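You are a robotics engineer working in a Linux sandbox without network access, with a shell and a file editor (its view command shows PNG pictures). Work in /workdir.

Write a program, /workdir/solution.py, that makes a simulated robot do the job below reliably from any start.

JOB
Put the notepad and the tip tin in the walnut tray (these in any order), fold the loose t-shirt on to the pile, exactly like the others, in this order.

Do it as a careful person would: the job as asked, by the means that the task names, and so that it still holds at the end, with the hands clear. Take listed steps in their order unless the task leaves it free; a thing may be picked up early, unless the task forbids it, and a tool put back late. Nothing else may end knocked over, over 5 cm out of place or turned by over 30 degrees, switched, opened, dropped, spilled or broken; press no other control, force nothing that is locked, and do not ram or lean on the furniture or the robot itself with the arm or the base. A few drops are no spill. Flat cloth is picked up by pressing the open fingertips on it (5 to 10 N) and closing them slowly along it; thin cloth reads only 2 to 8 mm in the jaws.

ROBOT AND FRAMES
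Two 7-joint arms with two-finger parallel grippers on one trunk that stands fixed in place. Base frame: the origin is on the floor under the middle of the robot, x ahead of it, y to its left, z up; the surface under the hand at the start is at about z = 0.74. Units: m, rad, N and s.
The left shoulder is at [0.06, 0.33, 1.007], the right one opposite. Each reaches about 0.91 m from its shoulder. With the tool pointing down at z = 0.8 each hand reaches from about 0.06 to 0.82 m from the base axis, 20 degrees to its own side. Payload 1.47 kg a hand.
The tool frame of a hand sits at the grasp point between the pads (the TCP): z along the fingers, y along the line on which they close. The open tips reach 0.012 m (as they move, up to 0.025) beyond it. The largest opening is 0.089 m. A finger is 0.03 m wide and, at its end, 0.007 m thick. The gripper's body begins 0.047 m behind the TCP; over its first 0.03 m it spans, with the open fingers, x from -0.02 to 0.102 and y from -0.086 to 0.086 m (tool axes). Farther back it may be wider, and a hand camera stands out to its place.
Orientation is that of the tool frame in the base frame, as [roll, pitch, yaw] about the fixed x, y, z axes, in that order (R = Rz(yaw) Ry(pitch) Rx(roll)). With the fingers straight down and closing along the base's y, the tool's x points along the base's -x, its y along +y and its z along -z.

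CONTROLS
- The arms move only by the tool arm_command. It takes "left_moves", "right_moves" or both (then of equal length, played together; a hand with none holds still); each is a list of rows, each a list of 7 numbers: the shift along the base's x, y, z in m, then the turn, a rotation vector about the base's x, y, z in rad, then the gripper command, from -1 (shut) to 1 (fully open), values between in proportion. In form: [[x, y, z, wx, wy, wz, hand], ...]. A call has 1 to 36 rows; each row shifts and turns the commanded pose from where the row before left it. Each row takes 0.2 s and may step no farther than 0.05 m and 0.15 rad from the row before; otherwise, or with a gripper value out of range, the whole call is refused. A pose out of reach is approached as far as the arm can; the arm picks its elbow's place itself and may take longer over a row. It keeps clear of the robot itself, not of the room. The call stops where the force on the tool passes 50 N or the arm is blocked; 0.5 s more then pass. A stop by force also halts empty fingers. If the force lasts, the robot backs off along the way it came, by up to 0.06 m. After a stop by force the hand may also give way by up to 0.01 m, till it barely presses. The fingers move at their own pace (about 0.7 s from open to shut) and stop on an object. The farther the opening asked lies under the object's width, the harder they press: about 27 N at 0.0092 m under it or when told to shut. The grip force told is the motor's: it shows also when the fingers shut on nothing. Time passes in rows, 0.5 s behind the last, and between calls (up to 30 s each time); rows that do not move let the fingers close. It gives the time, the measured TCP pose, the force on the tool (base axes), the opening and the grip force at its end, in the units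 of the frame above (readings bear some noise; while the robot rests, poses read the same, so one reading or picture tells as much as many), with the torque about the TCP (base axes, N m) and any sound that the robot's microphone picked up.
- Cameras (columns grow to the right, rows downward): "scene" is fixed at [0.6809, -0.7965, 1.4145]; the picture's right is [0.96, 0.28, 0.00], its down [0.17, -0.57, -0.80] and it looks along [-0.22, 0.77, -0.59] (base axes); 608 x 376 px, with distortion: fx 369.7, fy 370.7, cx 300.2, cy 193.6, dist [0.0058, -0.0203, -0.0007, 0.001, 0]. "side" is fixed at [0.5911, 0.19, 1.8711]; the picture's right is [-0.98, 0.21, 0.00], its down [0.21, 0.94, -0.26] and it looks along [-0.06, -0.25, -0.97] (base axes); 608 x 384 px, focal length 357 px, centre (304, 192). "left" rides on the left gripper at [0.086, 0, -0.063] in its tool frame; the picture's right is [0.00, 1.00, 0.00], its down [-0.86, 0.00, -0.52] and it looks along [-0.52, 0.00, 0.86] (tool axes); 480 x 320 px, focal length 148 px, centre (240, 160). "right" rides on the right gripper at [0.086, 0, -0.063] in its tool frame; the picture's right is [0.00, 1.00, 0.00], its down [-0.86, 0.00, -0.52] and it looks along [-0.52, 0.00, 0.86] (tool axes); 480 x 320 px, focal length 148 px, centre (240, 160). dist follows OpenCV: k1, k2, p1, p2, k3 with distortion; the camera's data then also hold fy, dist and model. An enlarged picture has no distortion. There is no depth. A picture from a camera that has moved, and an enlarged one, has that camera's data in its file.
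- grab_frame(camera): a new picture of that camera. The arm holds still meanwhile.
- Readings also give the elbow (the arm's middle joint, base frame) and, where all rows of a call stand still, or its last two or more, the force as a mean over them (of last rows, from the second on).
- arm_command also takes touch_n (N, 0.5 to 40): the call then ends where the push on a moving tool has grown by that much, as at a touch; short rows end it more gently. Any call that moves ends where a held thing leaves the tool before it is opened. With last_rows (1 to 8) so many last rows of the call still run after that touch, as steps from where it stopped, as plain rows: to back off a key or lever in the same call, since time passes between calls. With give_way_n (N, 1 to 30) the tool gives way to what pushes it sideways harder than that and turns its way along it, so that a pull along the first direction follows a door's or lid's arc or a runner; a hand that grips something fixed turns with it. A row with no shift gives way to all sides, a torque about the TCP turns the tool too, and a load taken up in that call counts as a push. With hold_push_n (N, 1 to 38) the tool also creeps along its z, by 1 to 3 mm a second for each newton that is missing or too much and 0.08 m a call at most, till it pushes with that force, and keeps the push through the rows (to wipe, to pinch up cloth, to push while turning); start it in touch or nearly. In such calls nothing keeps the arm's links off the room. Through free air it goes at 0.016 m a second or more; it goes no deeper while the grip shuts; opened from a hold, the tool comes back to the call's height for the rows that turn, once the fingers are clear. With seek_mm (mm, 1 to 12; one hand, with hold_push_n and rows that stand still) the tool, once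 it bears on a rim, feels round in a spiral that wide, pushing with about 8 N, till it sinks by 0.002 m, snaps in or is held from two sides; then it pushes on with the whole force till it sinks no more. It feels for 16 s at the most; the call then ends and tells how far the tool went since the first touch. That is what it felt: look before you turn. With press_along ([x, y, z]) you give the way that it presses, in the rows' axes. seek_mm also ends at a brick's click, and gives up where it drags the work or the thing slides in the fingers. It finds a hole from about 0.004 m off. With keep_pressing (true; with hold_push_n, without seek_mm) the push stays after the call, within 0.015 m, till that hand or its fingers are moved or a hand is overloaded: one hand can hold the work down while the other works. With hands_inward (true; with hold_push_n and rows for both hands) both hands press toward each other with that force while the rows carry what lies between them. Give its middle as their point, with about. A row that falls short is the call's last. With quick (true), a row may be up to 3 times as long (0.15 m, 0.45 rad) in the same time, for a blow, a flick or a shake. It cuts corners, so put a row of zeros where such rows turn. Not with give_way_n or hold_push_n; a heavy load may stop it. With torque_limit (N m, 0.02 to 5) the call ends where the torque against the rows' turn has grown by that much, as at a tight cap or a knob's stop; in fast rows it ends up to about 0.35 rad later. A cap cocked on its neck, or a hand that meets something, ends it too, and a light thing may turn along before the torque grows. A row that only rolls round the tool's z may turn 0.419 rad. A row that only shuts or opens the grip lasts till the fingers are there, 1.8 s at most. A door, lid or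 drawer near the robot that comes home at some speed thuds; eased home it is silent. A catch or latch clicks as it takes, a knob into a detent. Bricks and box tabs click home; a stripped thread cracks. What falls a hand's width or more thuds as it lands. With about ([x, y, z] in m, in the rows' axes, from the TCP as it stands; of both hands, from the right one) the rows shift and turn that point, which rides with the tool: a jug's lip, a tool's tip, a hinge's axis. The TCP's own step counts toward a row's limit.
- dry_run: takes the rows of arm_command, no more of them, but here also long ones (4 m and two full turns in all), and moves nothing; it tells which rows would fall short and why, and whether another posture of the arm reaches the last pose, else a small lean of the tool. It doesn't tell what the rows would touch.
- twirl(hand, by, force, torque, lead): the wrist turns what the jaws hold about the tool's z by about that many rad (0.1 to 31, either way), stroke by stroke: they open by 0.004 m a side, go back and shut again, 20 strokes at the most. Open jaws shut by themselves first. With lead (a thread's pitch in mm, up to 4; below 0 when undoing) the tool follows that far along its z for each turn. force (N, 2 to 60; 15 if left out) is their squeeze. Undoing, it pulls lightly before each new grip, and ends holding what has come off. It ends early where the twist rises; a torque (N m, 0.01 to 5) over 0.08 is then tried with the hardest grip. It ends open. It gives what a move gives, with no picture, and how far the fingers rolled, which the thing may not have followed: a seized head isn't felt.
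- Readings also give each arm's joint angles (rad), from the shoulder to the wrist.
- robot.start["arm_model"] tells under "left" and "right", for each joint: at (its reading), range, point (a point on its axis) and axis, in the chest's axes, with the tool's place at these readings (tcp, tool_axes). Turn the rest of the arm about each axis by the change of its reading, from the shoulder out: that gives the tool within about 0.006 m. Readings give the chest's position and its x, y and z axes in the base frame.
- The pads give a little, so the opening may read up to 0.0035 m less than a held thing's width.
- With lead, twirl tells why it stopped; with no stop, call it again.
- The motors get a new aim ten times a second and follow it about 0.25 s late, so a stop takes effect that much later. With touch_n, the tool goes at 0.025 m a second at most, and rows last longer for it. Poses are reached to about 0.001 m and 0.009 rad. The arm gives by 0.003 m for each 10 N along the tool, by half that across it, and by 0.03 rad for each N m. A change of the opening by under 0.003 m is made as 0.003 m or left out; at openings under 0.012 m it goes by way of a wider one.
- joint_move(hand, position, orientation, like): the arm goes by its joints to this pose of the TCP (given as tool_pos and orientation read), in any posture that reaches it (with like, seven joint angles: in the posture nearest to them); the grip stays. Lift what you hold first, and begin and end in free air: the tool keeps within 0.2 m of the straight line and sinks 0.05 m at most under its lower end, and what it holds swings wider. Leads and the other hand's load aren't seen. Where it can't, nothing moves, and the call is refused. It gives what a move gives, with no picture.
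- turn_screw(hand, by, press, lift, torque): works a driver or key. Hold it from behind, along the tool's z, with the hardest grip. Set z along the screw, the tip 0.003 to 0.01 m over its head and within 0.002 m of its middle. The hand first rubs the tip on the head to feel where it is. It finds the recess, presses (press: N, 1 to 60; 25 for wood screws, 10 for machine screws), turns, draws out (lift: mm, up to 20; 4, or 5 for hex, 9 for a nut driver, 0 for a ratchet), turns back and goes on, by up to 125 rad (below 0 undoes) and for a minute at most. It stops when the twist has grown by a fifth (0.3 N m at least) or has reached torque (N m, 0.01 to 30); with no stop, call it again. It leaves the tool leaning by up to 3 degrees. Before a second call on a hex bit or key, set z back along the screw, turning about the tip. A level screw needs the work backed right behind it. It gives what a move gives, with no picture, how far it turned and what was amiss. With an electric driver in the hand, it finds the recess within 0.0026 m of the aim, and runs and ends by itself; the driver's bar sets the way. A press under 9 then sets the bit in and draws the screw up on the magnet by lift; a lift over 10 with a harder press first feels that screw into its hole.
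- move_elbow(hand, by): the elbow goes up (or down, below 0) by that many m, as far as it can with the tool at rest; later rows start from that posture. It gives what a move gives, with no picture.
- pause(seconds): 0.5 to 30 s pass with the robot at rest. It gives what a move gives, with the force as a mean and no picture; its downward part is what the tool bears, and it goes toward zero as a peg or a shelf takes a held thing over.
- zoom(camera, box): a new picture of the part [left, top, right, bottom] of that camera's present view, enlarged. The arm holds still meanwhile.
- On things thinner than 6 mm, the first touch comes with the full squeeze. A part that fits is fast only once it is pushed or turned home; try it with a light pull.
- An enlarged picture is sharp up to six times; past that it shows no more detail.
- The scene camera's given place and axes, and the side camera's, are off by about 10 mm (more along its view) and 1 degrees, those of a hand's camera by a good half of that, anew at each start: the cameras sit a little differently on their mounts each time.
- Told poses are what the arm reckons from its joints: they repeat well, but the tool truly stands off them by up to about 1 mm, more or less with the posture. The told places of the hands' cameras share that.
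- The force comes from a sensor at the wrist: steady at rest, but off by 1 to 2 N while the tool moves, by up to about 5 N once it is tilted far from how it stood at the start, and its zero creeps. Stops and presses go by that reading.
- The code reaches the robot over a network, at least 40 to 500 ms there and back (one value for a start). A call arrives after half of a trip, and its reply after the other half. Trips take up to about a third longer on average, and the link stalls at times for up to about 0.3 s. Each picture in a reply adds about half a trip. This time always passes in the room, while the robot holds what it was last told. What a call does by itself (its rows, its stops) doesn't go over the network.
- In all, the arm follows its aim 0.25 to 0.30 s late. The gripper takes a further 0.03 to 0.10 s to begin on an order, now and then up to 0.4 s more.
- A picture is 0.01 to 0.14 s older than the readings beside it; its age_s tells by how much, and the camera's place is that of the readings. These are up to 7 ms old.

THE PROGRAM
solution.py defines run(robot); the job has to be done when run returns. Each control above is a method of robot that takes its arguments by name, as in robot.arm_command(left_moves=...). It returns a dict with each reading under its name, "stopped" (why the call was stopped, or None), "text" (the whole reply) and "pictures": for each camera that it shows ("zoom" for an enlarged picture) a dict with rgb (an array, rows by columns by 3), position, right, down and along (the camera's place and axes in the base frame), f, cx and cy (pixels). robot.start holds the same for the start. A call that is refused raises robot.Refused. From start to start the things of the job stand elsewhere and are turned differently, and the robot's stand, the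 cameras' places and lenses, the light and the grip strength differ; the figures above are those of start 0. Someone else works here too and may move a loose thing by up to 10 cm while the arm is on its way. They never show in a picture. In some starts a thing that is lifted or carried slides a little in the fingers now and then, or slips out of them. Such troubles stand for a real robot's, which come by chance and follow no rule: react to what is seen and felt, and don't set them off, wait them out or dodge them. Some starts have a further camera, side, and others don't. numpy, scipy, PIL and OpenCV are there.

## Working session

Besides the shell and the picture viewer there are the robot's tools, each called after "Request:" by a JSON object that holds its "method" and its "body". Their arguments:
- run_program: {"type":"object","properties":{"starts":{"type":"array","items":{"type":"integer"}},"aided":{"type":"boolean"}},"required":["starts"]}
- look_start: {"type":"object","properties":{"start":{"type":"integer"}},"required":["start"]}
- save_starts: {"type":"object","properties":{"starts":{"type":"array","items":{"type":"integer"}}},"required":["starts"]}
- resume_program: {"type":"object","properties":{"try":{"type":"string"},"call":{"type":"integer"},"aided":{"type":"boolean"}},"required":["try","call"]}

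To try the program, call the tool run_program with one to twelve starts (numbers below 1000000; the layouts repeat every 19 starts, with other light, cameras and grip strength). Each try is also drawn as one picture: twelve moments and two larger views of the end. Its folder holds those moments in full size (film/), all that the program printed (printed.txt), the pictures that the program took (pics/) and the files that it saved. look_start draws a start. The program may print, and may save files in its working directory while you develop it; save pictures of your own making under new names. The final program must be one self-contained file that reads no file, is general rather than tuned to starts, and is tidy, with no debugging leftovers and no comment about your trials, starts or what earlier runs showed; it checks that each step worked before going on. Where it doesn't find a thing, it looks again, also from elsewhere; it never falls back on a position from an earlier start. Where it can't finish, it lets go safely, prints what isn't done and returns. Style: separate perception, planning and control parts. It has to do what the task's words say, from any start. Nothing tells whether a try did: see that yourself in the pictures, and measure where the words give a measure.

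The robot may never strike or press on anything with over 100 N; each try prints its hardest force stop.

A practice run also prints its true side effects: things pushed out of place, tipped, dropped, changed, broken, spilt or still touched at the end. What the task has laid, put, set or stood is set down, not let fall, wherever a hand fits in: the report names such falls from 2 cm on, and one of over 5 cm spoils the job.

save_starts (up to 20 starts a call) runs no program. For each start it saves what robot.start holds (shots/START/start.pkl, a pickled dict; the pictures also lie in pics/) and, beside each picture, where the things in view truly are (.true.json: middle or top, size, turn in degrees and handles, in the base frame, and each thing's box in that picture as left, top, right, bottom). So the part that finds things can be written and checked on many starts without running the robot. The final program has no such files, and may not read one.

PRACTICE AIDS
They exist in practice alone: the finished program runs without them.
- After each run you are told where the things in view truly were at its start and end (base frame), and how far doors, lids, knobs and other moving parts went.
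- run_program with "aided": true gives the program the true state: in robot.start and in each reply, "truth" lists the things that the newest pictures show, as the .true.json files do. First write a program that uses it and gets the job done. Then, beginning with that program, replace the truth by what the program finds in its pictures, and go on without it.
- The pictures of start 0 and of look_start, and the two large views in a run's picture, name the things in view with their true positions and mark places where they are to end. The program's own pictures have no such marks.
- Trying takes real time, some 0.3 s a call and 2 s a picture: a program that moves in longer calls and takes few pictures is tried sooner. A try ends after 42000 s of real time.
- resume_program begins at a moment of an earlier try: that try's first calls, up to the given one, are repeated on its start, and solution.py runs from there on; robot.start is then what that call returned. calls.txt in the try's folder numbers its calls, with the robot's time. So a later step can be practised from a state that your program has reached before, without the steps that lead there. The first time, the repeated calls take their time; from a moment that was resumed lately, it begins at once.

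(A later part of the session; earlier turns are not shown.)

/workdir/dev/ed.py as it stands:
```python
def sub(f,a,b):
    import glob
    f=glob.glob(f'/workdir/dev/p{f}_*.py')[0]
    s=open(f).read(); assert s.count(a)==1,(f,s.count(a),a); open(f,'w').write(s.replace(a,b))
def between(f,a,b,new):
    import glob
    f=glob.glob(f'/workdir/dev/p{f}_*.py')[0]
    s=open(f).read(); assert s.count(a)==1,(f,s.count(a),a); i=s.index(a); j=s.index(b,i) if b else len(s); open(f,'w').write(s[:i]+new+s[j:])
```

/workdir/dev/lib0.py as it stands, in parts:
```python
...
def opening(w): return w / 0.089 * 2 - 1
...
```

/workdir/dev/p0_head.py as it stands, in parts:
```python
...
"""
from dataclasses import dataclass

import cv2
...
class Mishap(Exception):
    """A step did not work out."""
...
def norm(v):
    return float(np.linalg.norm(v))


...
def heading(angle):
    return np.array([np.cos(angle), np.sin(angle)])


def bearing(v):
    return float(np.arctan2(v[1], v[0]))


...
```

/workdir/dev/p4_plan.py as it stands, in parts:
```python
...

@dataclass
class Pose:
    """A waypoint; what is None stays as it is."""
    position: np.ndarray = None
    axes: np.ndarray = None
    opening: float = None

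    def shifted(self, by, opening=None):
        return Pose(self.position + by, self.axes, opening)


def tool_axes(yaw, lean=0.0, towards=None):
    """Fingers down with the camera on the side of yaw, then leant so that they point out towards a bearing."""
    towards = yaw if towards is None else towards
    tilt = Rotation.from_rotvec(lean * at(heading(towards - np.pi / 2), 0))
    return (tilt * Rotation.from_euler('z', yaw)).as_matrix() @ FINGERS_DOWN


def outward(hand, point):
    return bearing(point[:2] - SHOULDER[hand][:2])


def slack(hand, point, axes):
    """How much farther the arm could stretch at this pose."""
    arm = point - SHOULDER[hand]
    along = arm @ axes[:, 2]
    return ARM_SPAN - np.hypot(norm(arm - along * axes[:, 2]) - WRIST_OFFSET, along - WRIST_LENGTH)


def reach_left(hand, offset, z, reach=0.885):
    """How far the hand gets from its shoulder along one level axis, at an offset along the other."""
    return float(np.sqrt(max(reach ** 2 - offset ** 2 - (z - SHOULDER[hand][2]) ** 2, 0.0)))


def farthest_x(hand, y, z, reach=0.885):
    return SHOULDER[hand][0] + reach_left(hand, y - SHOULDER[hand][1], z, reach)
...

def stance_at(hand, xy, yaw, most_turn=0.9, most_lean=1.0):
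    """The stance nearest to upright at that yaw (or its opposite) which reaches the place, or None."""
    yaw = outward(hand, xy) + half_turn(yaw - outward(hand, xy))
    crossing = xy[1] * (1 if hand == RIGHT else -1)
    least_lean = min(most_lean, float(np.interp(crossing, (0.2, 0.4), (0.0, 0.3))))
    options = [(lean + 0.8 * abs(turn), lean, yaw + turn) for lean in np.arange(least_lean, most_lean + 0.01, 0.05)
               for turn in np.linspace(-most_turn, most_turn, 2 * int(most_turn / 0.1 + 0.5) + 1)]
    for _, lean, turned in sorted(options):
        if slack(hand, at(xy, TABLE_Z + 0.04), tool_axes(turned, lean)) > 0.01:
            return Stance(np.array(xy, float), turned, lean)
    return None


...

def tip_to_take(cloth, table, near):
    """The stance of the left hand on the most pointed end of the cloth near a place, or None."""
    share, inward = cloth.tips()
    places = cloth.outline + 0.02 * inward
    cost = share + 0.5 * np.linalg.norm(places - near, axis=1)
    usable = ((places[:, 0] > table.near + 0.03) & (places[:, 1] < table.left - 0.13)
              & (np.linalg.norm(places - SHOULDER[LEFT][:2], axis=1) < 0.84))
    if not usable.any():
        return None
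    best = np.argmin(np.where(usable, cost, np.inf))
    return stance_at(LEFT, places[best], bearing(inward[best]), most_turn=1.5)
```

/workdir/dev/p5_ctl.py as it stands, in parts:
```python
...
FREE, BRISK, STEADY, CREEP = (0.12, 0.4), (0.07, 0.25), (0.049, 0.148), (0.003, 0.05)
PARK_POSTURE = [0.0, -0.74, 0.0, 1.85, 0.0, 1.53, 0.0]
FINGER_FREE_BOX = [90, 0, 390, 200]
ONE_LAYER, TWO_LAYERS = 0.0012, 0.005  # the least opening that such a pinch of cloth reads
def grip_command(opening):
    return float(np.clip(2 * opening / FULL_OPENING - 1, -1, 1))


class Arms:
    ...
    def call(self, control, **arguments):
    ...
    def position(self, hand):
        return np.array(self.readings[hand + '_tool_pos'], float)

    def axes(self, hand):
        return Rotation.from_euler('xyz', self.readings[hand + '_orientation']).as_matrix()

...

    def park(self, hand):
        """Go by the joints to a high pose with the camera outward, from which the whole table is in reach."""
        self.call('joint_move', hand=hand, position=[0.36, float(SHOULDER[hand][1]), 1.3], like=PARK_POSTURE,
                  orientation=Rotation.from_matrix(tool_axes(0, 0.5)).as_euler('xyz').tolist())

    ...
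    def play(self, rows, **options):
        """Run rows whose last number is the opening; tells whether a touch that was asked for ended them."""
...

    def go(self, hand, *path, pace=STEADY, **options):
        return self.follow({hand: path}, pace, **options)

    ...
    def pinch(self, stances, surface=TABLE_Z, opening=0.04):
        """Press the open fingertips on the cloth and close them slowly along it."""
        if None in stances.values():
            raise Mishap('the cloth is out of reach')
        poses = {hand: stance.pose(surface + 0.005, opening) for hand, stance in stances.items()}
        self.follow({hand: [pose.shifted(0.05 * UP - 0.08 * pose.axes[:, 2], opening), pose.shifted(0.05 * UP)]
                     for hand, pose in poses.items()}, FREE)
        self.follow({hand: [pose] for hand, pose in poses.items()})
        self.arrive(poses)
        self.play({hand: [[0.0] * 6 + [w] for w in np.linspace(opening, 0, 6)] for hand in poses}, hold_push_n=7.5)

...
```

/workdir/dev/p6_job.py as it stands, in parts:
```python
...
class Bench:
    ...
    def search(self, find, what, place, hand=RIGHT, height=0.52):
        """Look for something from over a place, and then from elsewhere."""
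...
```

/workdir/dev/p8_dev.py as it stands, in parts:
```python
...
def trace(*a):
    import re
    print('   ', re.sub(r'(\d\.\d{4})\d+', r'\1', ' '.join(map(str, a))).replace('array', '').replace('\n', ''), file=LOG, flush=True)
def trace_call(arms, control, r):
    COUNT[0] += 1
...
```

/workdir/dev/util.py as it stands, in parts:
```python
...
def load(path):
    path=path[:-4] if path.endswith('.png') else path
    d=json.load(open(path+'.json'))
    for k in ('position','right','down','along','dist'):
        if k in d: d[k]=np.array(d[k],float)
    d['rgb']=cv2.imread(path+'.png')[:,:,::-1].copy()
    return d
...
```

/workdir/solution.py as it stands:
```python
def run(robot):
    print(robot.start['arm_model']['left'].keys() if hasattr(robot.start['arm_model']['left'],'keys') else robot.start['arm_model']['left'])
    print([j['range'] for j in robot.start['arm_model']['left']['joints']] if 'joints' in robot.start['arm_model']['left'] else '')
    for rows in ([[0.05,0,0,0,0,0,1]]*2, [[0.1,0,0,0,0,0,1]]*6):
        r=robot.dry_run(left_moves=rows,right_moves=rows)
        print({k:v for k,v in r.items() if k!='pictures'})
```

View /workdir/tmp/a.png

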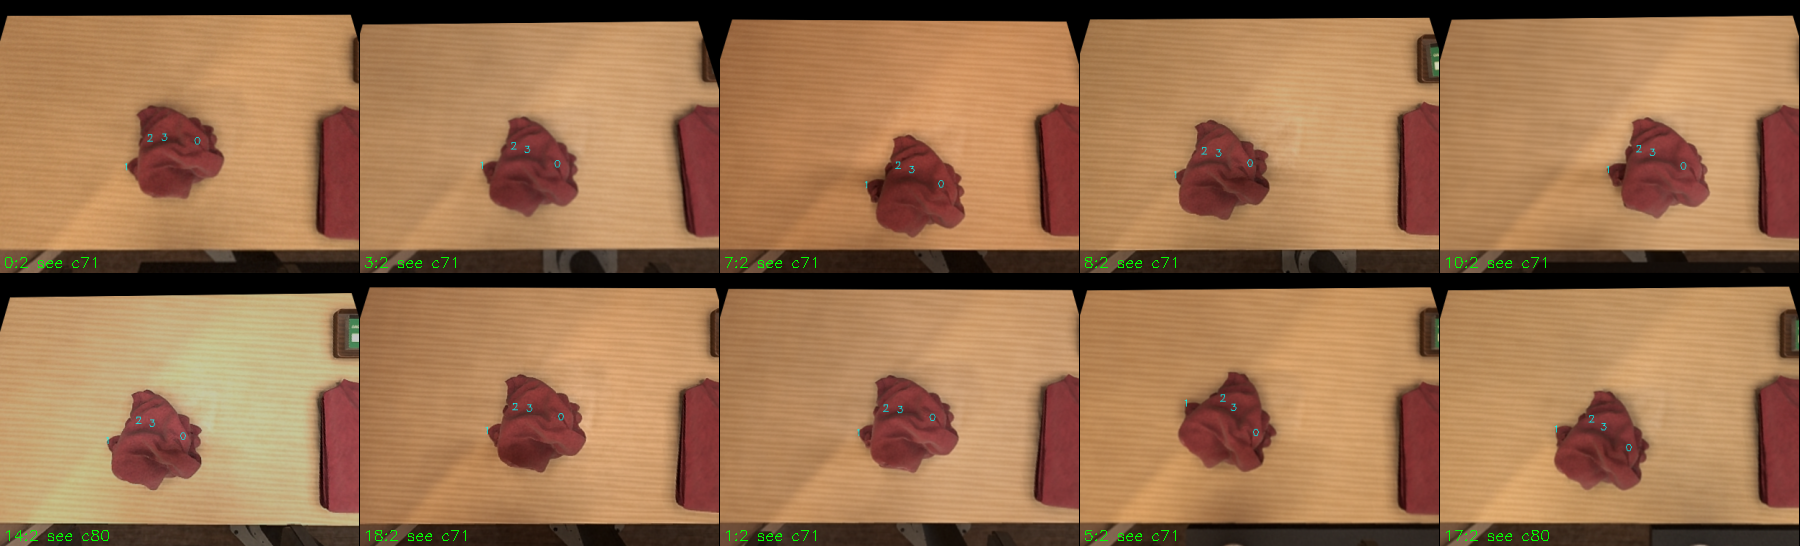

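Request:
{"method": "run_program", "body": {"starts": [0], "aided": true}}

```text
start 0: the program ran to its end; ended at 0 s after 2 calls; force stops 0; side effects: none; picture: runs/015_start0/film.png
truly, at the start (base frame, m): notepad middle [0.392, -0.128, 0.787], turned -78.0 degrees; walnut tray top [0.76, -0.24, 0.744], turned -90.0 degrees; tip tin middle [0.499, -0.213, 0.797], turned -92.0 degrees; staff t-shirt middle [0.502, 0.355, 0.784], its own corners (two of the hem, then the upper outer ends) [[0.535, 0.293, 0.741], [0.464, 0.491, 0.748], [0.542, 0.425, 0.741], [0.545, 0.385, 0.741]], the middle of its top edge [0.548, 0.444, 0.741], 14% lying open; folded red t-shirt middle [0.45, -0.175, 0.769], turned -91.0 degrees; folded red t-shirt middle [0.456, -0.185, 0.749], turned -94.0 degrees
truly, at the end (base frame, m): notepad middle [0.392, -0.128, 0.787], turned -78.0 degrees; walnut tray top [0.76, -0.24, 0.744], turned -90.0 degrees; tip tin middle [0.499, -0.213, 0.797], turned -92.0 degrees; staff t-shirt middle [0.502, 0.355, 0.784], its own corners (two of the hem, then the upper outer ends) [[0.535, 0.293, 0.741], [0.464, 0.491, 0.748], [0.542, 0.425, 0.741], [0.545, 0.385, 0.741]], the middle of its top edge [0.548, 0.444, 0.741], 14% lying open; folded red t-shirt middle [0.45, -0.175, 0.769], turned -91.0 degrees; folded red t-shirt middle [0.456, -0.185, 0.749], turned -94.0 degrees
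44], 'size': [0.192, 0.122], 'yaw': -90.0}, {'name': 'tip tin', 'centre': [0.499, -0.213, 0.797], 'size': [0.05, 0.05, 0.036], 'yaw': -92.0, 'tilt': 0, 'foot_top_z': [0.779, 0.815]}, {'name': 'staff t-shirt', 'centre': [0.502, 0.355, 0.784], 'corners': [[0.621, 0.449, 0.747], [0.464, 0.491, 0.748], [0.383, 0.324, 0.776], [0.571, 0.248, 0.748]], 'top_z': 0.857, 'own_corners': [[0.535, 0.293, 0.741], [0.464, 0.491, 0.748], [0.542, 0.425, 0.741], [0.545, 0.385, 0.741]], 'lies_open': 0.14, 'neck': [0.548, 0.444, 0.741]}, {'name': 'folded red t-shirt', 'centre': [0.45, -0.175, 0.769], 'size': [0.286, 0.372, 0.02], 'yaw': -91.0, 'tilt': 0, 'foot_top_z': [0.76, 0.779]}, {'name': 'folded red t-shirt', 'centre': [0.456, -0.185, 0.749], 'size': [0.286, 0.372, 0.02], 'yaw': -94.0, 'tilt': 0, 'foot_top_z': [0.736, 0.762]}]}
{'stopped': None, 'text': 'left hand would fall short: row 3, 4, 5, 6 (row 3: the arm is stretched; short by 0.017 m and 0.0 rad; no clear posture reaches the last pose from here)\nright hand would fall short: row 3, 4, 5, 6 (row 3: the arm is stretched; short by 0.014 m and 0.0 rad; no clear posture reaches the last pose from here)', 'left hand would fall short': 'row 3, 4, 5, 6 (row 3: the arm is stretched; short by 0.017 m and 0.0 rad; no clear posture reaches the last pose from here)', 'right hand would fall short': 'row 3, 4, 5, 6 (row 3: the arm is stretched; short by 0.014 m and 0.0 rad; no clear posture reaches the last pose from here)', 'truth': [{'name': 'notepad', 'centre': [0.392, -0.128, 0.787], 'size': [0.055, 0.09, 0.016], 'yaw': -78.0, 'tilt': 0, 'foot_top_z': [0.779, 0.795]}, {'name': 'walnut tray', 'top': [0.76, -0.24, 0.744], 'size': [0.192, 0.122], 'yaw': -90.0}, {'name': 'tip tin', 'centre': [0.499, -0.213, 0.797], 'size': [0.05, 0.05, 0.036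], 'yaw': -92.0, 'tilt': 0, 'foot_top_z': [0.779, 0.815]}, {'name': 'staff t-shirt', 'centre': [0.502, 0.355, 0.784], 'corners': [[0.621, 0.449, 0.747], [0.464, 0.491, 0.748], [0.383, 0.324, 0.776], [0.571, 0.248, 0.748]], 'top_z': 0.857, 'own_corners': [[0.535, 0.293, 0.741], [0.464, 0.491, 0.748], [0.542, 0.425, 0.741], [0.545, 0.385, 0.741]], 'lies_open': 0.14, 'neck': [0.548, 0.444, 0.741]}, {'name': 'folded red t-shirt', 'centre': [0.45, -0.175, 0.769], 'size': [0.286, 0.372, 0.02], 'yaw': -91.0, 'tilt': 0, 'foot_top_z': [0.76, 0.779]}, {'name': 'folded red t-shirt', 'centre': [0.456, -0.185, 0.749], 'size': [0.286, 0.372, 0.02], 'yaw': -94.0, 'tilt': 0, 'foot_top_z': [0.736, 0.762]}]}
```

```bash
cd /workdir; for s in 18 0 10; do echo == $s; sed -n '/KEEP.*before/,$p' runs/014_start$s/log.txt | grep -v KEEP | cut -c1-215; done; grep -h "other arm" -r runs/*/printed.txt runs/*/log.txt | head -2 | cut -c1-260; grep -h "^    shirt " runs/014*/log.txt; python3 - <<'E'
import json,glob
for s in range(19):
    f=glob.glob(f'shots/{s}/pics/*scene*.true.json')
    t=json.load(open(f[0])); t=t if isinstance(t,list) else t.get('things',t)
    p=[x for x in t if x['name']=='folded red t-shirt']
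    print(s,[(x['centre'][:2],x['yaw']) for x in p][:1],end='; ')
E
sed -n '/tip tin/,/KEEP 1 /p' runs/014_start14/log.txt | grep -v '^[0-9]' | cut -c1-200 | head -14
```

```text
== 18
    strip Box(centre=([0.499, 0.612]), size=(0.68, 0.278), yaw=1.6390) 0.3165 collar -0.0019 [[0.13  0.126 0.123 0.123 0.126 0.129 0.127 0.13 ] [0.128 0.125 0.123 0.126 0.126 0.127 0.129 0.134]]
    cross 0.0 {'left': Stance(xy=([0.612, 0.302]), yaw=0.0682, lean=0.0), 'right': Stance(xy=([0.43, 0.29]), yaw=0.0682, lean=0.1346)}
117 [2515s t=234.9]  | [0.612, 0.301, 0.822] w0.0500 f[0.1, -0.2, 0.1] | [0.43, 0.29, 0.822] w0.0500 f[0.4, 0.2, -0.2]
118 [2523s t=236.2]  | [0.613, 0.302, 0.772] w0.0500 f[0.0, -0.1, 0.5] | [0.43, 0.29, 0.774] w0.0500 f[0.3, -0.1, 0.7]
119 [2612s t=240.2]  | [0.614, 0.302, 0.769] w0.0041 f[0.0, -0.6, 7.8] | [0.432, 0.291, 0.77] w0.0037 f[0.9, 0.7, 6.7]
120 [2663s t=242.1]  | [0.612, 0.302, 0.783] w0.0037 f[0.1, 0.0, 0.2] | [0.432, 0.29, 0.784] w0.0037 f[0.4, 0.2, -0.1]
121 [2689s t=245.4]  | [0.612, 0.302, 0.883] w0.0496 f[0.1, 0.1, -0.1] | [0.425, 0.288, 0.883] w0.0503 f[0.3, 0.3, 0.4]
122 [2691s t=248.3]  | [0.514, 0.29, 1.256] w0.0884 f[0.0, -0.2, 0.5] | [0.442, -0.235, 1.159] w0.0888 f[0.2, 0.1, 0.0]
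    cross 0.0 {'left': Stance(xy=([0.614, 0.28 ]), yaw=0.0563, lean=0.0), 'right': Stance(xy=([0.433, 0.27 ]), yaw=0.0563, lean=0.1050)}
124 [2694s t=251.8]  | [0.613, 0.28, 0.824] w0.0496 f[0.2, -0.2, 0.1] | [0.433, 0.269, 0.825] w0.0500 f[0.0, 0.3, -0.4]
125 [2726s t=253.9]  | [0.614, 0.28, 0.77] w0.0496 f[-0.1, 0.4, 1.2] | [0.432, 0.27, 0.771] w0.0500 f[0.6, 0.8, 1.8]
126 [2824s t=257.2]  | [0.615, 0.279, 0.77] w0.0089 f[-0.3, -0.4, 7.6] | [0.434, 0.271, 0.771] w0.0085 f[-0.2, -1.4, 8.2]
127 [2875s t=259.1]  | [0.614, 0.281, 0.786] w0.0085 f[-0.1, 0.1, -0.1] | [0.433, 0.27, 0.785] w0.0078 f[0.5, 0.3, 0.0]
128 [2971s t=262.9]  | [0.6, 0.193, 1.189] w0.0081 f[0.0, -0.3, -0.4] | [0.447, 0.099, 1.189] w0.0070 f[0.6, 0.0, -0.8]
129 [3000s t=264.4] touch | [0.604, 0.194, 1.189] w0.0078 f[-1.0, -0.6, -0.4] | [0.443, 0.096, 1.19] w0.0070 f[1.5, 0.9, -0.6]
    gap 0.1811 0.21
130 [3077s t=268.2]  | [0.721, -0.156, 1.18] w0.0067 f[0.3, 1.2, 0.6] | [0.714, -0.336, 1.181] w0.0067 f[0.5, 0.1, -0.6]
131 [3167s t=272.5]  | [0.345, -0.139, 0.826] w0.0067 f[1.1, -0.9, 1.6] | [0.335, -0.322, 0.824] w0.0067 f[1.0, 1.4, 1.4]
132 [3208s t=275.6]  | [0.343, -0.139, 0.924] w0.0396 f[0.5, 0.0, -0.1] | [0.334, -0.322, 0.924] w0.0400 f[0.5, 0.4, 0.1]
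133 [3210s t=278.4]  | [0.513, 0.288, 1.257] w0.0888 f[0.5, 0.0, 0.3] | [0.441, -0.238, 1.158] w0.0884 f[0.5, 0.4, 0.3]
== 0
    strip Box(centre=([0.426, 0.669]), size=(0.68, 0.278), yaw=1.6450) 0.3159 collar -0.0165 [[0.128 0.13  0.131 0.133 0.135 0.135 0.135 0.135] [0.139 0.135 0.131 0.131 0.133 0.135 0.135 0.139]]
    cross 0.0 {'left': Stance(xy=([0.546, 0.361]), yaw=0.0742, lean=0.0), 'right': Stance(xy=([0.352, 0.347]), yaw=0.0742, lean=0.2201)}
130 [2940s t=237.1]  | [0.546, 0.359, 0.821] w0.0499 f[0.2, 0.1, 0.0] | [0.352, 0.347, 0.824] w0.0505 f[0.0, 0.2, 0.0]
131 [2962s t=238.9]  | [0.547, 0.361, 0.772] w0.0499 f[0.1, 0.0, 0.4] | [0.351, 0.346, 0.775] w0.0505 f[-0.1, 0.2, 0.0]
132 [3136s t=247.3]  | [0.549, 0.361, 0.77] w0.0084 f[-0.1, -0.7, 7.2] | [0.354, 0.348, 0.771] w0.0061 f[0.4, -0.3, 7.9]
133 [3153s t=248.2]  | [0.546, 0.361, 0.785] w0.0081 f[0.2, 0.0, -0.2] | [0.353, 0.346, 0.784] w0.0061 f[-0.2, 0.5, 0.1]
134 [3219s t=252.2]  | [0.532, 0.278, 1.19] w0.0075 f[0.0, 0.0, -0.8] | [0.367, 0.172, 1.19] w0.0052 f[0.1, 0.1, -0.4]
135 [3240s t=253.6] touch | [0.539, 0.281, 1.189] w0.0075 f[-1.1, -0.7, -0.7] | [0.36, 0.168, 1.19] w0.0052 f[0.6, 0.7, -0.4]
    gap 0.2037 0.21
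136 [3296s t=257.4]  | [0.667, -0.079, 1.18] w0.0064 f[0.4, -0.4, -1.0] | [0.664, -0.283, 1.181] w0.0049 f[-0.2, 0.3, -0.4]
137 [3362s t=260.6]  | [0.288, -0.073, 0.825] w0.0064 f[0.9, -1.1, 1.0] | [0.284, -0.278, 0.826] w0.0049 f[1.0, 0.9, 1.1]
138 [3393s t=263.7]  | [0.287, -0.074, 0.924] w0.0391 f[0.1, 0.1, -0.1] | [0.283, -0.277, 0.925] w0.0400 f[0.0, 0.0, 0.2]
139 [3395s t=266.2]  | [0.46, 0.344, 1.258] w0.0887 f[0.1, 0.1, -0.2] | [0.389, -0.179, 1.158] w0.0887 f[0.1, 0.2, 0.1]
== 10
    strip Box(centre=([0.454, 0.538]), size=(0.68, 0.278), yaw=1.6248) 0.3175 collar 0.0001 [[0.14  0.134 0.131 0.129 0.133 0.134 0.136 0.138] [0.139 0.134 0.13  0.132 0.135 0.135 0.137 0.136]]
    cross 0.0 {'left': Stance(xy=([0.569, 0.226]), yaw=0.0540, lean=0.0), 'right': Stance(xy=([0.373, 0.216]), yaw=0.0540, lean=0.0233)}
130 [3163s t=262.3]  | [0.569, 0.225, 0.823] w0.0495 f[0.3, -0.3, -0.2] | [0.374, 0.216, 0.824] w0.0495 f[0.1, 0.4, 0.2]
131 [3179s t=264.3]  | [0.569, 0.226, 0.771] w0.0495 f[0.0, 0.0, 0.0] | [0.372, 0.216, 0.77] w0.0495 f[0.3, 0.8, 0.7]
132 [3231s t=267.4]  | [0.571, 0.227, 0.77] w0.0073 f[0.2, 1.1, 8.1] | [0.374, 0.217, 0.77] w0.0080 f[-0.2, -0.1, 7.0]
133 [3262s t=269.2]  | [0.569, 0.227, 0.785] w0.0073 f[0.4, -0.3, -0.3] | [0.372, 0.215, 0.785] w0.0073 f[-0.1, 0.5, 0.1]
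134 [3330s t=273.0]  | [0.554, 0.142, 1.19] w0.0067 f[0.3, -0.3, -0.8] | [0.388, 0.04, 1.189] w0.0073 f[0.0, 0.2, -0.5]
135 [3357s t=274.4] touch | [0.561, 0.146, 1.189] w0.0067 f[-0.4, -0.9, -0.6] | [0.381, 0.036, 1.189] w0.0067 f[0.5, 0.6, -0.6]
    gap 0.2026 0.21
136 [3420s t=278.4]  | [0.676, -0.207, 1.18] w0.0067 f[-0.1, -1.3, -1.2] | [0.675, -0.411, 1.181] w0.0065 f[-0.1, 0.7, -0.4]
137 [3490s t=282.6]  | [0.296, -0.207, 0.826] w0.0065 f[0.7, -0.5, 0.4] | [0.295, -0.409, 0.825] w0.0065 f[0.6, 0.9, 0.3]
138 [3528s t=285.1]  | [0.296, -0.206, 0.925] w0.0395 f[0.3, 0.0, 0.0] | [0.295, -0.409, 0.924] w0.0405 f[-0.3, 0.9, 0.0]
139 [3530s t=287.7]  | [0.462, 0.211, 1.258] w0.0887 f[0.1, -0.2, -0.1] | [0.398, -0.309, 1.157] w0.0885 f[0.1, 0.5, 0.2]
[892s t=50.7] move  right hand out of reach, approached as far as the arm can: row 4 (row 4: the arm would meet the other arm; short by 0.075 m and 0.14 rad) | l [0.669, 0.764, 0.8] w0.0035 f[0.0, 0.0, 0.1] | r [0.336, 0.338, 0.926] w0.0496 f[0.0, 0.6, 0.9]
[741s t=44.5] move  right hand out of reach, approached as far as the arm can: row 4 (row 4: the arm would meet the other arm; short by 0.009 m and 0.017 rad) | l [0.619, 0.667, 0.801] w0.0035 f[-0.2, -0.2, 0.4] | r [0.305, 0.266, 0.871] w0.0495 f[0.5, -0.8, 1
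    shirt [ 0.473 -0.006] [[-0.995  0.01 ] [-0.055  0.983]] up True collar 0.98 far shoulder 1.00 far side 1.00 hem 1.00
    shirt [ 0.443 -0.007] [[-0.995  0.012] [-0.052  0.992]] up True collar 0.89 far shoulder 1.00 far side 1.00 hem 0.93
    shirt [ 0.488 -0.141] [[-0.998  0.024] [-0.043  0.992]] up True collar 1.00 far shoulder 1.00 far side 1.00 hem 1.00
    shirt [ 0.457 -0.144] [[-0.996  0.02 ] [-0.046  1.003]] up True collar 1.00 far shoulder 1.00 far side 1.00 hem 1.00
    shirt [ 0.536 -0.063] [[-0.994  0.022] [-0.035  0.991]] up True collar 1.00 far shoulder 1.00 far side 1.00 hem 1.00
    shirt [ 0.497 -0.067] [[-0.993  0.021] [-0.04   1.004]] up True collar 0.95 far shoulder 1.00 far side 1.00 hem 0.97
    shirt [ 0.442 -0.089] [[-0.997 -0.047] [-0.107  0.991]] up True collar 1.00 far shoulder 1.00 far side 0.48 hem 0.00
    shirt [ 0.415 -0.095] [[-0.996 -0.056] [-0.121  0.989]] up True collar 1.00 far shoulder 1.00 far side 0.50 hem 0.00
    shirt [ 0.529 -0.028] [[-0.997  0.025] [-0.034  0.986]] up True collar 1.00 far shoulder 1.00 far side 1.00 hem 1.00
    shirt [ 0.495 -0.032] [[-0.995  0.03 ] [-0.036  1.005]] up True collar 1.00 far shoulder 1.00 far side 1.00 hem 1.00
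0 [([0.45, -0.175], -91.0)]; 1 [([0.509, -0.306], -94.0)]; 2 [([0.565, -0.29], -92.0)]; 3 []; 4 [([0.505, -0.294], -86.0)]; 5 [([0.397, -0.263], -89.0)]; 6 [([0.515, -0.289], -87.0)]; 7 [([0.515, -0.204], -87.0)]; 8 []; 9 [([0.448, -0.211], -88.0)]; 10 [([0.457, -0.308], -89.0)]; 11 [([0.46, -0.275], -84.0)]; 12 [([0.413, -0.241], -87.0)]; 13 [([0.409, -0.299], -86.0)]; 14 [([0.509, 0.013], -89.0)]; 15 [([0.414, -0.197], -91.0)]; 16 [([0.462, -0.286], -86.0)]; 17 [([0.42, 0.038], -87.0)]; 18 [([0.504, -0.234], -93.0)];     tip tin Box(centre=([ 0.557, -0.023]), size=(0.05, 0.046), yaw=1.5707) 0.78 Box(centre=([0.807, 0.008]), size=(0.126, 0.196), yaw=0.0)
    floor 0.7779 True Box(centre=([ 0.559, -0.024]), size=(0.05, 0.048), yaw=0.0)
    foot 0.7429
    tip tin Box(centre=([ 0.81 , -0.041]), size=(0.0518, 0.0499), yaw=2.2455) 0.74 Box(centre=([0.809, 0.011]), size=(0.126, 0.198), yaw=0.0)
    notepad Box(centre=([0.447, 0.055]), size=(0.0848, 0.0552), yaw=0.2449) 0.78 Box(centre=([0.809, 0.009]), size=(0.126, 0.198), yaw=0.0)
    floor 0.7936 True Box(centre=([0.445, 0.055]), size=(0.0805, 0.0545), yaw=0.2573)
    notepad Box(centre=([ 0.44 , -0.009]), size=(0.0840, 0.0546), yaw=0.2573) 0.78 Box(centre=([0.809, 0.009]), size=(0.126, 0.198), yaw=0.0)
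    floor 0.7787 True Box(centre=([ 0.438, -0.009]), size=(0.0802, 0.0544), yaw=0.2709)
    foot 0.7439
    notepad Box(centre=([0.807, 0.051]), size=(0.082, 0.058), yaw=0.0) 0.74 Box(centre=([0.811, 0.01 ]), size=(0.1259, 0.1999), yaw=0.0)
    KEEP 1 see call 78 {'name': 'staff t-shirt', 'centre': [0.511, 0.594, 0.784], 'corners': [[0.652, 0.65, 0.747], [0.513, 0.736, 0.748], [0.388, 0.599, 0.776], [0.546, 0.472, 0.748]], 'top_z': 0.857
```

```bash
cd /workdir/dev; grep -h "^    Box" ../runs/014_start{3,8}/log.txt; cat > ../tmp/ed1.py <<'E'
import sys; sys.path.insert(0,'/workdir/dev')
from ed import *
sub(0,'from dataclasses import dataclass\n','import re\nfrom dataclasses import dataclass\n')
between(5,'    def park(self, hand):','    def go(self, hand',r'''    def unwind(self, hand, pose):
        """Go to a pose by the joints, into an easy posture with the elbow up."""
        self.call('joint_move', hand=hand, position=pose.position.tolist(), like=EASY_POSTURE,
                  orientation=Rotation.from_matrix(pose.axes).as_euler('xyz').tolist())

    def park(self, hand):
        self.unwind(hand, Pose(np.array([0.36, SHOULDER[hand][1], 1.3]), tool_axes(0, 0.5)))

    def pose(self, hand):
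        return Pose(self.position(hand), self.axes(hand), self.opening[hand])

    def rows(self, steps):
        """The arm command's rows for each hand's poses."""
        return {hand + '_moves': [[*a.step_to(b).tolist(), grip_command(b.opening)]
                                  for a, b in zip([self.pose(hand)] + poses, poses)]
                for hand, poses in steps.items()}

    def follow(self, paths, pace=STEADY, **options):
        """Take the hands through their waypoints in step; tells whether a touch that was asked for ended that."""
        if pace[0] > 0.05:
            options['quick'] = True
        for _ in range(15):
            steps = in_steps({hand: self.pose(hand) for hand in paths}, paths, pace)
            reply = self.call('arm_command', **self.rows({hand: own[:MOST_ROWS] for hand, own in steps.items()}), **options)
            short = len(paths) > 1 and re.search(r'out of reach.*?row (\d+)', reply['text'])
            done = int(short[1]) if short else MOST_ROWS
            self.opening.update({hand: own[:done][-1].opening for hand, own in steps.items()})
            paths = {hand: own[done:] for hand, own in steps.items()}
            if reply['stopped'] and 'touch_n' not in options:
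                raise Mishap(f"a move ended early ({reply['stopped']})")
            if reply['stopped'] or not all(paths.values()):
                return bool(reply['stopped'])
        raise Mishap('a hand does not get along its way')

    def first_in_reach(self, plans):
        """The first of several sets of paths that the arms can follow, or else the last."""
        for paths in plans:
            steps = in_steps({hand: self.pose(hand) for hand in paths}, paths, FREE)
            text = self.call('dry_run', **self.rows(steps))['text']
            trace('dry', text[:170] if 'fall short' in text else 'ok')  # DEV
            if 'fall short' not in text:
                break
        return paths

''')
sub(5,"PARK_POSTURE = [0.0, -0.74, 0.0, 1.85, 0.0, 1.53, 0.0]\n","MOST_ROWS = 36\nEASY_POSTURE = [0.0, -0.74, 0.0, 1.85, 0.0, 1.53, 0.0]\n")
sub(5,"""        self.play({hand: [[0.0] * 6 + [w] for w in np.linspace(opening, 0, 6)] for hand in poses}, hold_push_n=7.5)""",
"""        self.follow({hand: [Pose(opening=w) for w in np.linspace(opening, 0, 6)] for hand in poses}, hold_push_n=7.5)""")
sub(5,"""[pose.shifted(0.05 * UP - 0.08 * pose.axes[:, 2], opening), pose.shifted(0.05 * UP)]""",
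      """[pose.shifted(0.05 * UP - 0.08 * pose.axes[:, 2], opening), pose.shifted(0.05 * UP)]""")
sub(4,'''        return Pose(self.position + by, self.axes, opening)
''','''        return Pose(self.position + by, self.axes, opening)

    def step_to(self, other):
        """The shift and the turn that lead to another pose."""
        return np.r_[other.position - self.position, Rotation.from_matrix(other.axes @ self.axes.T).as_rotvec()]


def in_steps(starts, paths, pace):
    """Each hand's poses, row by row, on its way through the waypoints; the hands reach them together."""
    steps, now = {hand: [] for hand in paths}, dict(starts)
    for k in range(max(map(len, paths.values()))):
        goals = {}
        for hand, path in paths.items():
            given = vars(path[min(k, len(path) - 1)])
            goals[hand] = Pose(**{name: old if given[name] is None else given[name] for name, old in vars(now[hand]).items()})
        legs = {hand: now[hand].step_to(goals[hand]) for hand in paths}
        count = max(1, *(int(np.ceil(max(norm(leg[:3]) / pace[0], norm(leg[3:]) / pace[1]) - 1e-6)) for leg in legs.values()))
        for hand, leg in legs.items():
            steps[hand] += [Pose(now[hand].position + share * leg[:3], turn(share * leg[3:]) @ now[hand].axes, goals[hand].opening)
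                            for share in np.arange(1, count + 1) / count]
        now = goals
    return steps


def turn(rotation_vector):
    return Rotation.from_rotvec(rotation_vector).as_matrix()
''')
sub(4,'''    tilt = Rotation.from_rotvec(lean * at(heading(towards - np.pi / 2), 0))
    return (tilt * Rotation.from_euler('z', yaw)).as_matrix() @ FINGERS_DOWN
''','''    return turn(lean * at(heading(towards - np.pi / 2), 0)) @ turn(yaw * UP) @ FINGERS_DOWN
''')
sub(4,'def stance_at(hand, xy, yaw, most_turn=0.9, most_lean=1.0):','def stance_at(hand, xy, yaw, most_turn=0.9, least_lean=0.0, most_lean=1.0):')
sub(4,'least_lean = min(most_lean, float(np.interp(crossing, (0.2, 0.4), (0.0, 0.3))))','least_lean = min(most_lean, max(least_lean, np.interp(crossing, (0.2, 0.4), (0.0, 0.3))))')
sub(4,'def tip_to_take(','''@dataclass
class CrossHold:
    """Both hands on the line across the strip's middle, as they pinched it."""
    stances: dict
    gap: float

    @property
    def angle(self):
        return bearing(self.stances[LEFT].xy - self.stances[RIGHT].xy)

    def pose(self, hand, middle, angle, tilt):
        """The fingers tilt towards each other, which keeps the hanging sides from flaring, and pitch as the reach asks."""
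        stance, line, inward = self.stances[hand], at(heading(angle), 0), 1 if hand == RIGHT else -1
        point, closing = middle - inward * self.gap / 2 * line, np.cross(line, UP)
        level = tool_axes(stance.yaw + angle - self.angle, stance.lean)
        options = sorted((abs(pitch) + 2 * more, pitch, more) for pitch in np.arange(-1.8, 1.85, 0.1) for more in np.arange(0, 0.9, 0.1))
        choices = [turn(pitch * line) @ turn(inward * (tilt + more) * closing) @ level for _, pitch, more in options]
        return Pose(point, max(choices, key=lambda axes: min(slack(hand, point, axes), 0.025)))

    def paths(self, steps):
        """Both hands' ways for steps of (the line's middle, its angle, the tilt)."""
        return {hand: [self.pose(hand, *step) for step in steps] for hand in HANDS}


def tip_to_take(''')
E
python3 ../tmp/ed1.py; cat ../tmp/mock.py | head -60
```

```text
    Box(centre=([ 0.621, -0.256]), size=(0.372, 0.286), yaw=0.1238) Table(near=0.3739, left=0.8739)
    Box(centre=([ 0.62, -0.17]), size=(0.372, 0.286), yaw=0.0) Table(near=0.3759, left=0.9759)
import sys, os
os.chdir('/workdir/tmp/mk')
exec(open('/workdir/solution.py').read())
R='/workdir/runs/'
class Mock:
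    class Refused(Exception): pass
    def __init__(s, d):
        s.p={h:np.array([0.36,SHOULDER[h][1],1.3]) for h in HANDS}; s.R={h:tool_axes(0,0.5) for h in HANDS}; s.w={h:0.089 for h in HANDS}; s.t=0; s.d=d
        s.start=s.reply(); s.state=0
    def reply(s,**k):
        r=dict(stopped=None,text='',t=round(s.t,1))
        for h in HANDS: r.update({h+'_tool_pos':s.p[h].tolist(),h+'_orientation':Rotation.from_matrix(s.R[h]).as_euler('xyz').tolist(),h+'_width':max(s.w[h],0.007),h+'_ft_force':[0,0,0]})
        r.update(k); return r
    def joint_move(s,hand,position,orientation,like): s.p[hand]=np.array(position); s.R[hand]=Rotation.from_euler('xyz',orientation).as_matrix(); return s.reply()
    def arm_command(s,left_moves=None,right_moves=None,quick=False,touch_n=None,hold_push_n=None,**k):
        rows={h:m for h,m in ((LEFT,left_moves),(RIGHT,right_moves)) if m}; n=len(next(iter(rows.values()))); assert all(len(m)==n for m in rows.values()) and n<=36
        was=dict(s.w); worst={h:1 for h in rows}; stop=None
        for i in range(n):
            for h,m in rows.items():
                r=np.array(m[i]); assert norm(r[:3])<=0.05*(3 if quick else 1) and norm(r[3:6])<=0.15*(3 if quick else 1)
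                s.p[h]=s.p[h]+r[:3]; s.R[h]=Rotation.from_rotvec(r[3:6]).as_matrix()@s.R[h]; s.w[h]=(r[6]+1)/2*0.089
                worst[h]=min(worst[h],slack(h,s.p[h],s.R[h]))
            s.t+=0.2
            if touch_n and len(rows)==2 and (i>=n*0.45): stop='as was asked'; break
        s.t+=0.9
        for h in rows:
            if worst[h]<0.002: print('  short',COUNT[0]+1,h,round(worst[h],3),s.p[h].round(2))
        if any(was[h]==0 and s.w[h]>0 for h in rows) or (s.state==0 and s.p[LEFT][2]>1.5): s.state+=1
        return s.reply(stopped=stop)
    def zoom(s,camera,box):
        f=['005_start7/t2.png','006_start7/t1.png','006_start7/t2.png','010_start7/t3.png','011_start7/v1.png','011_start7/v2.png','011_start7/v2.png','011_start7/v2.png'][s.state]
        im=cv2.imread(R+f)[:,:,::-1]; A=s.R[camera]; k=480/(box[2]-box[0])
        p=dict(position=s.p[camera]+A@CAMERA_PLACE,right=A@[0,1,0],down=A@[-0.856,0,-0.517],along=A@[-0.517,0,0.856],f=148*k,cx=(240-box[0])*k,cy=(160-box[1])*k,rgb=np.zeros((320,480,3),np.uint8))
        v=View(camera,p,np.zeros(6)); c=np.array([1.2+s.d[0],1.25+s.d[1],0.744])-v.position
        p['rgb']=cv2.warpPerspective(im,v.matrix@np.column_stack([(0,-CELL,0),(-CELL,0,0),c]),(480,320))
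        return s.reply(pictures={'zoom':p})
for d in ((0,0),(0,0.217),(0.1,0.03),(0.1,-0.055),(-0.1,0.24),(-0.1,-0.09)):
    print(d); COUNT[:]=[0,0]; m=Mock(d); a=Arms(m); b=Bench.__new__(Bench); b.arms=a; b.pile_top=0.78
    b.pile=Box(np.array([0.52,-0.205])+d,PILE_SIZE,0.04); b.table=Table(0.278+d[0],0.88+d[1]+0.05)
    print(Folding(a,b).fold(), m.t)
```

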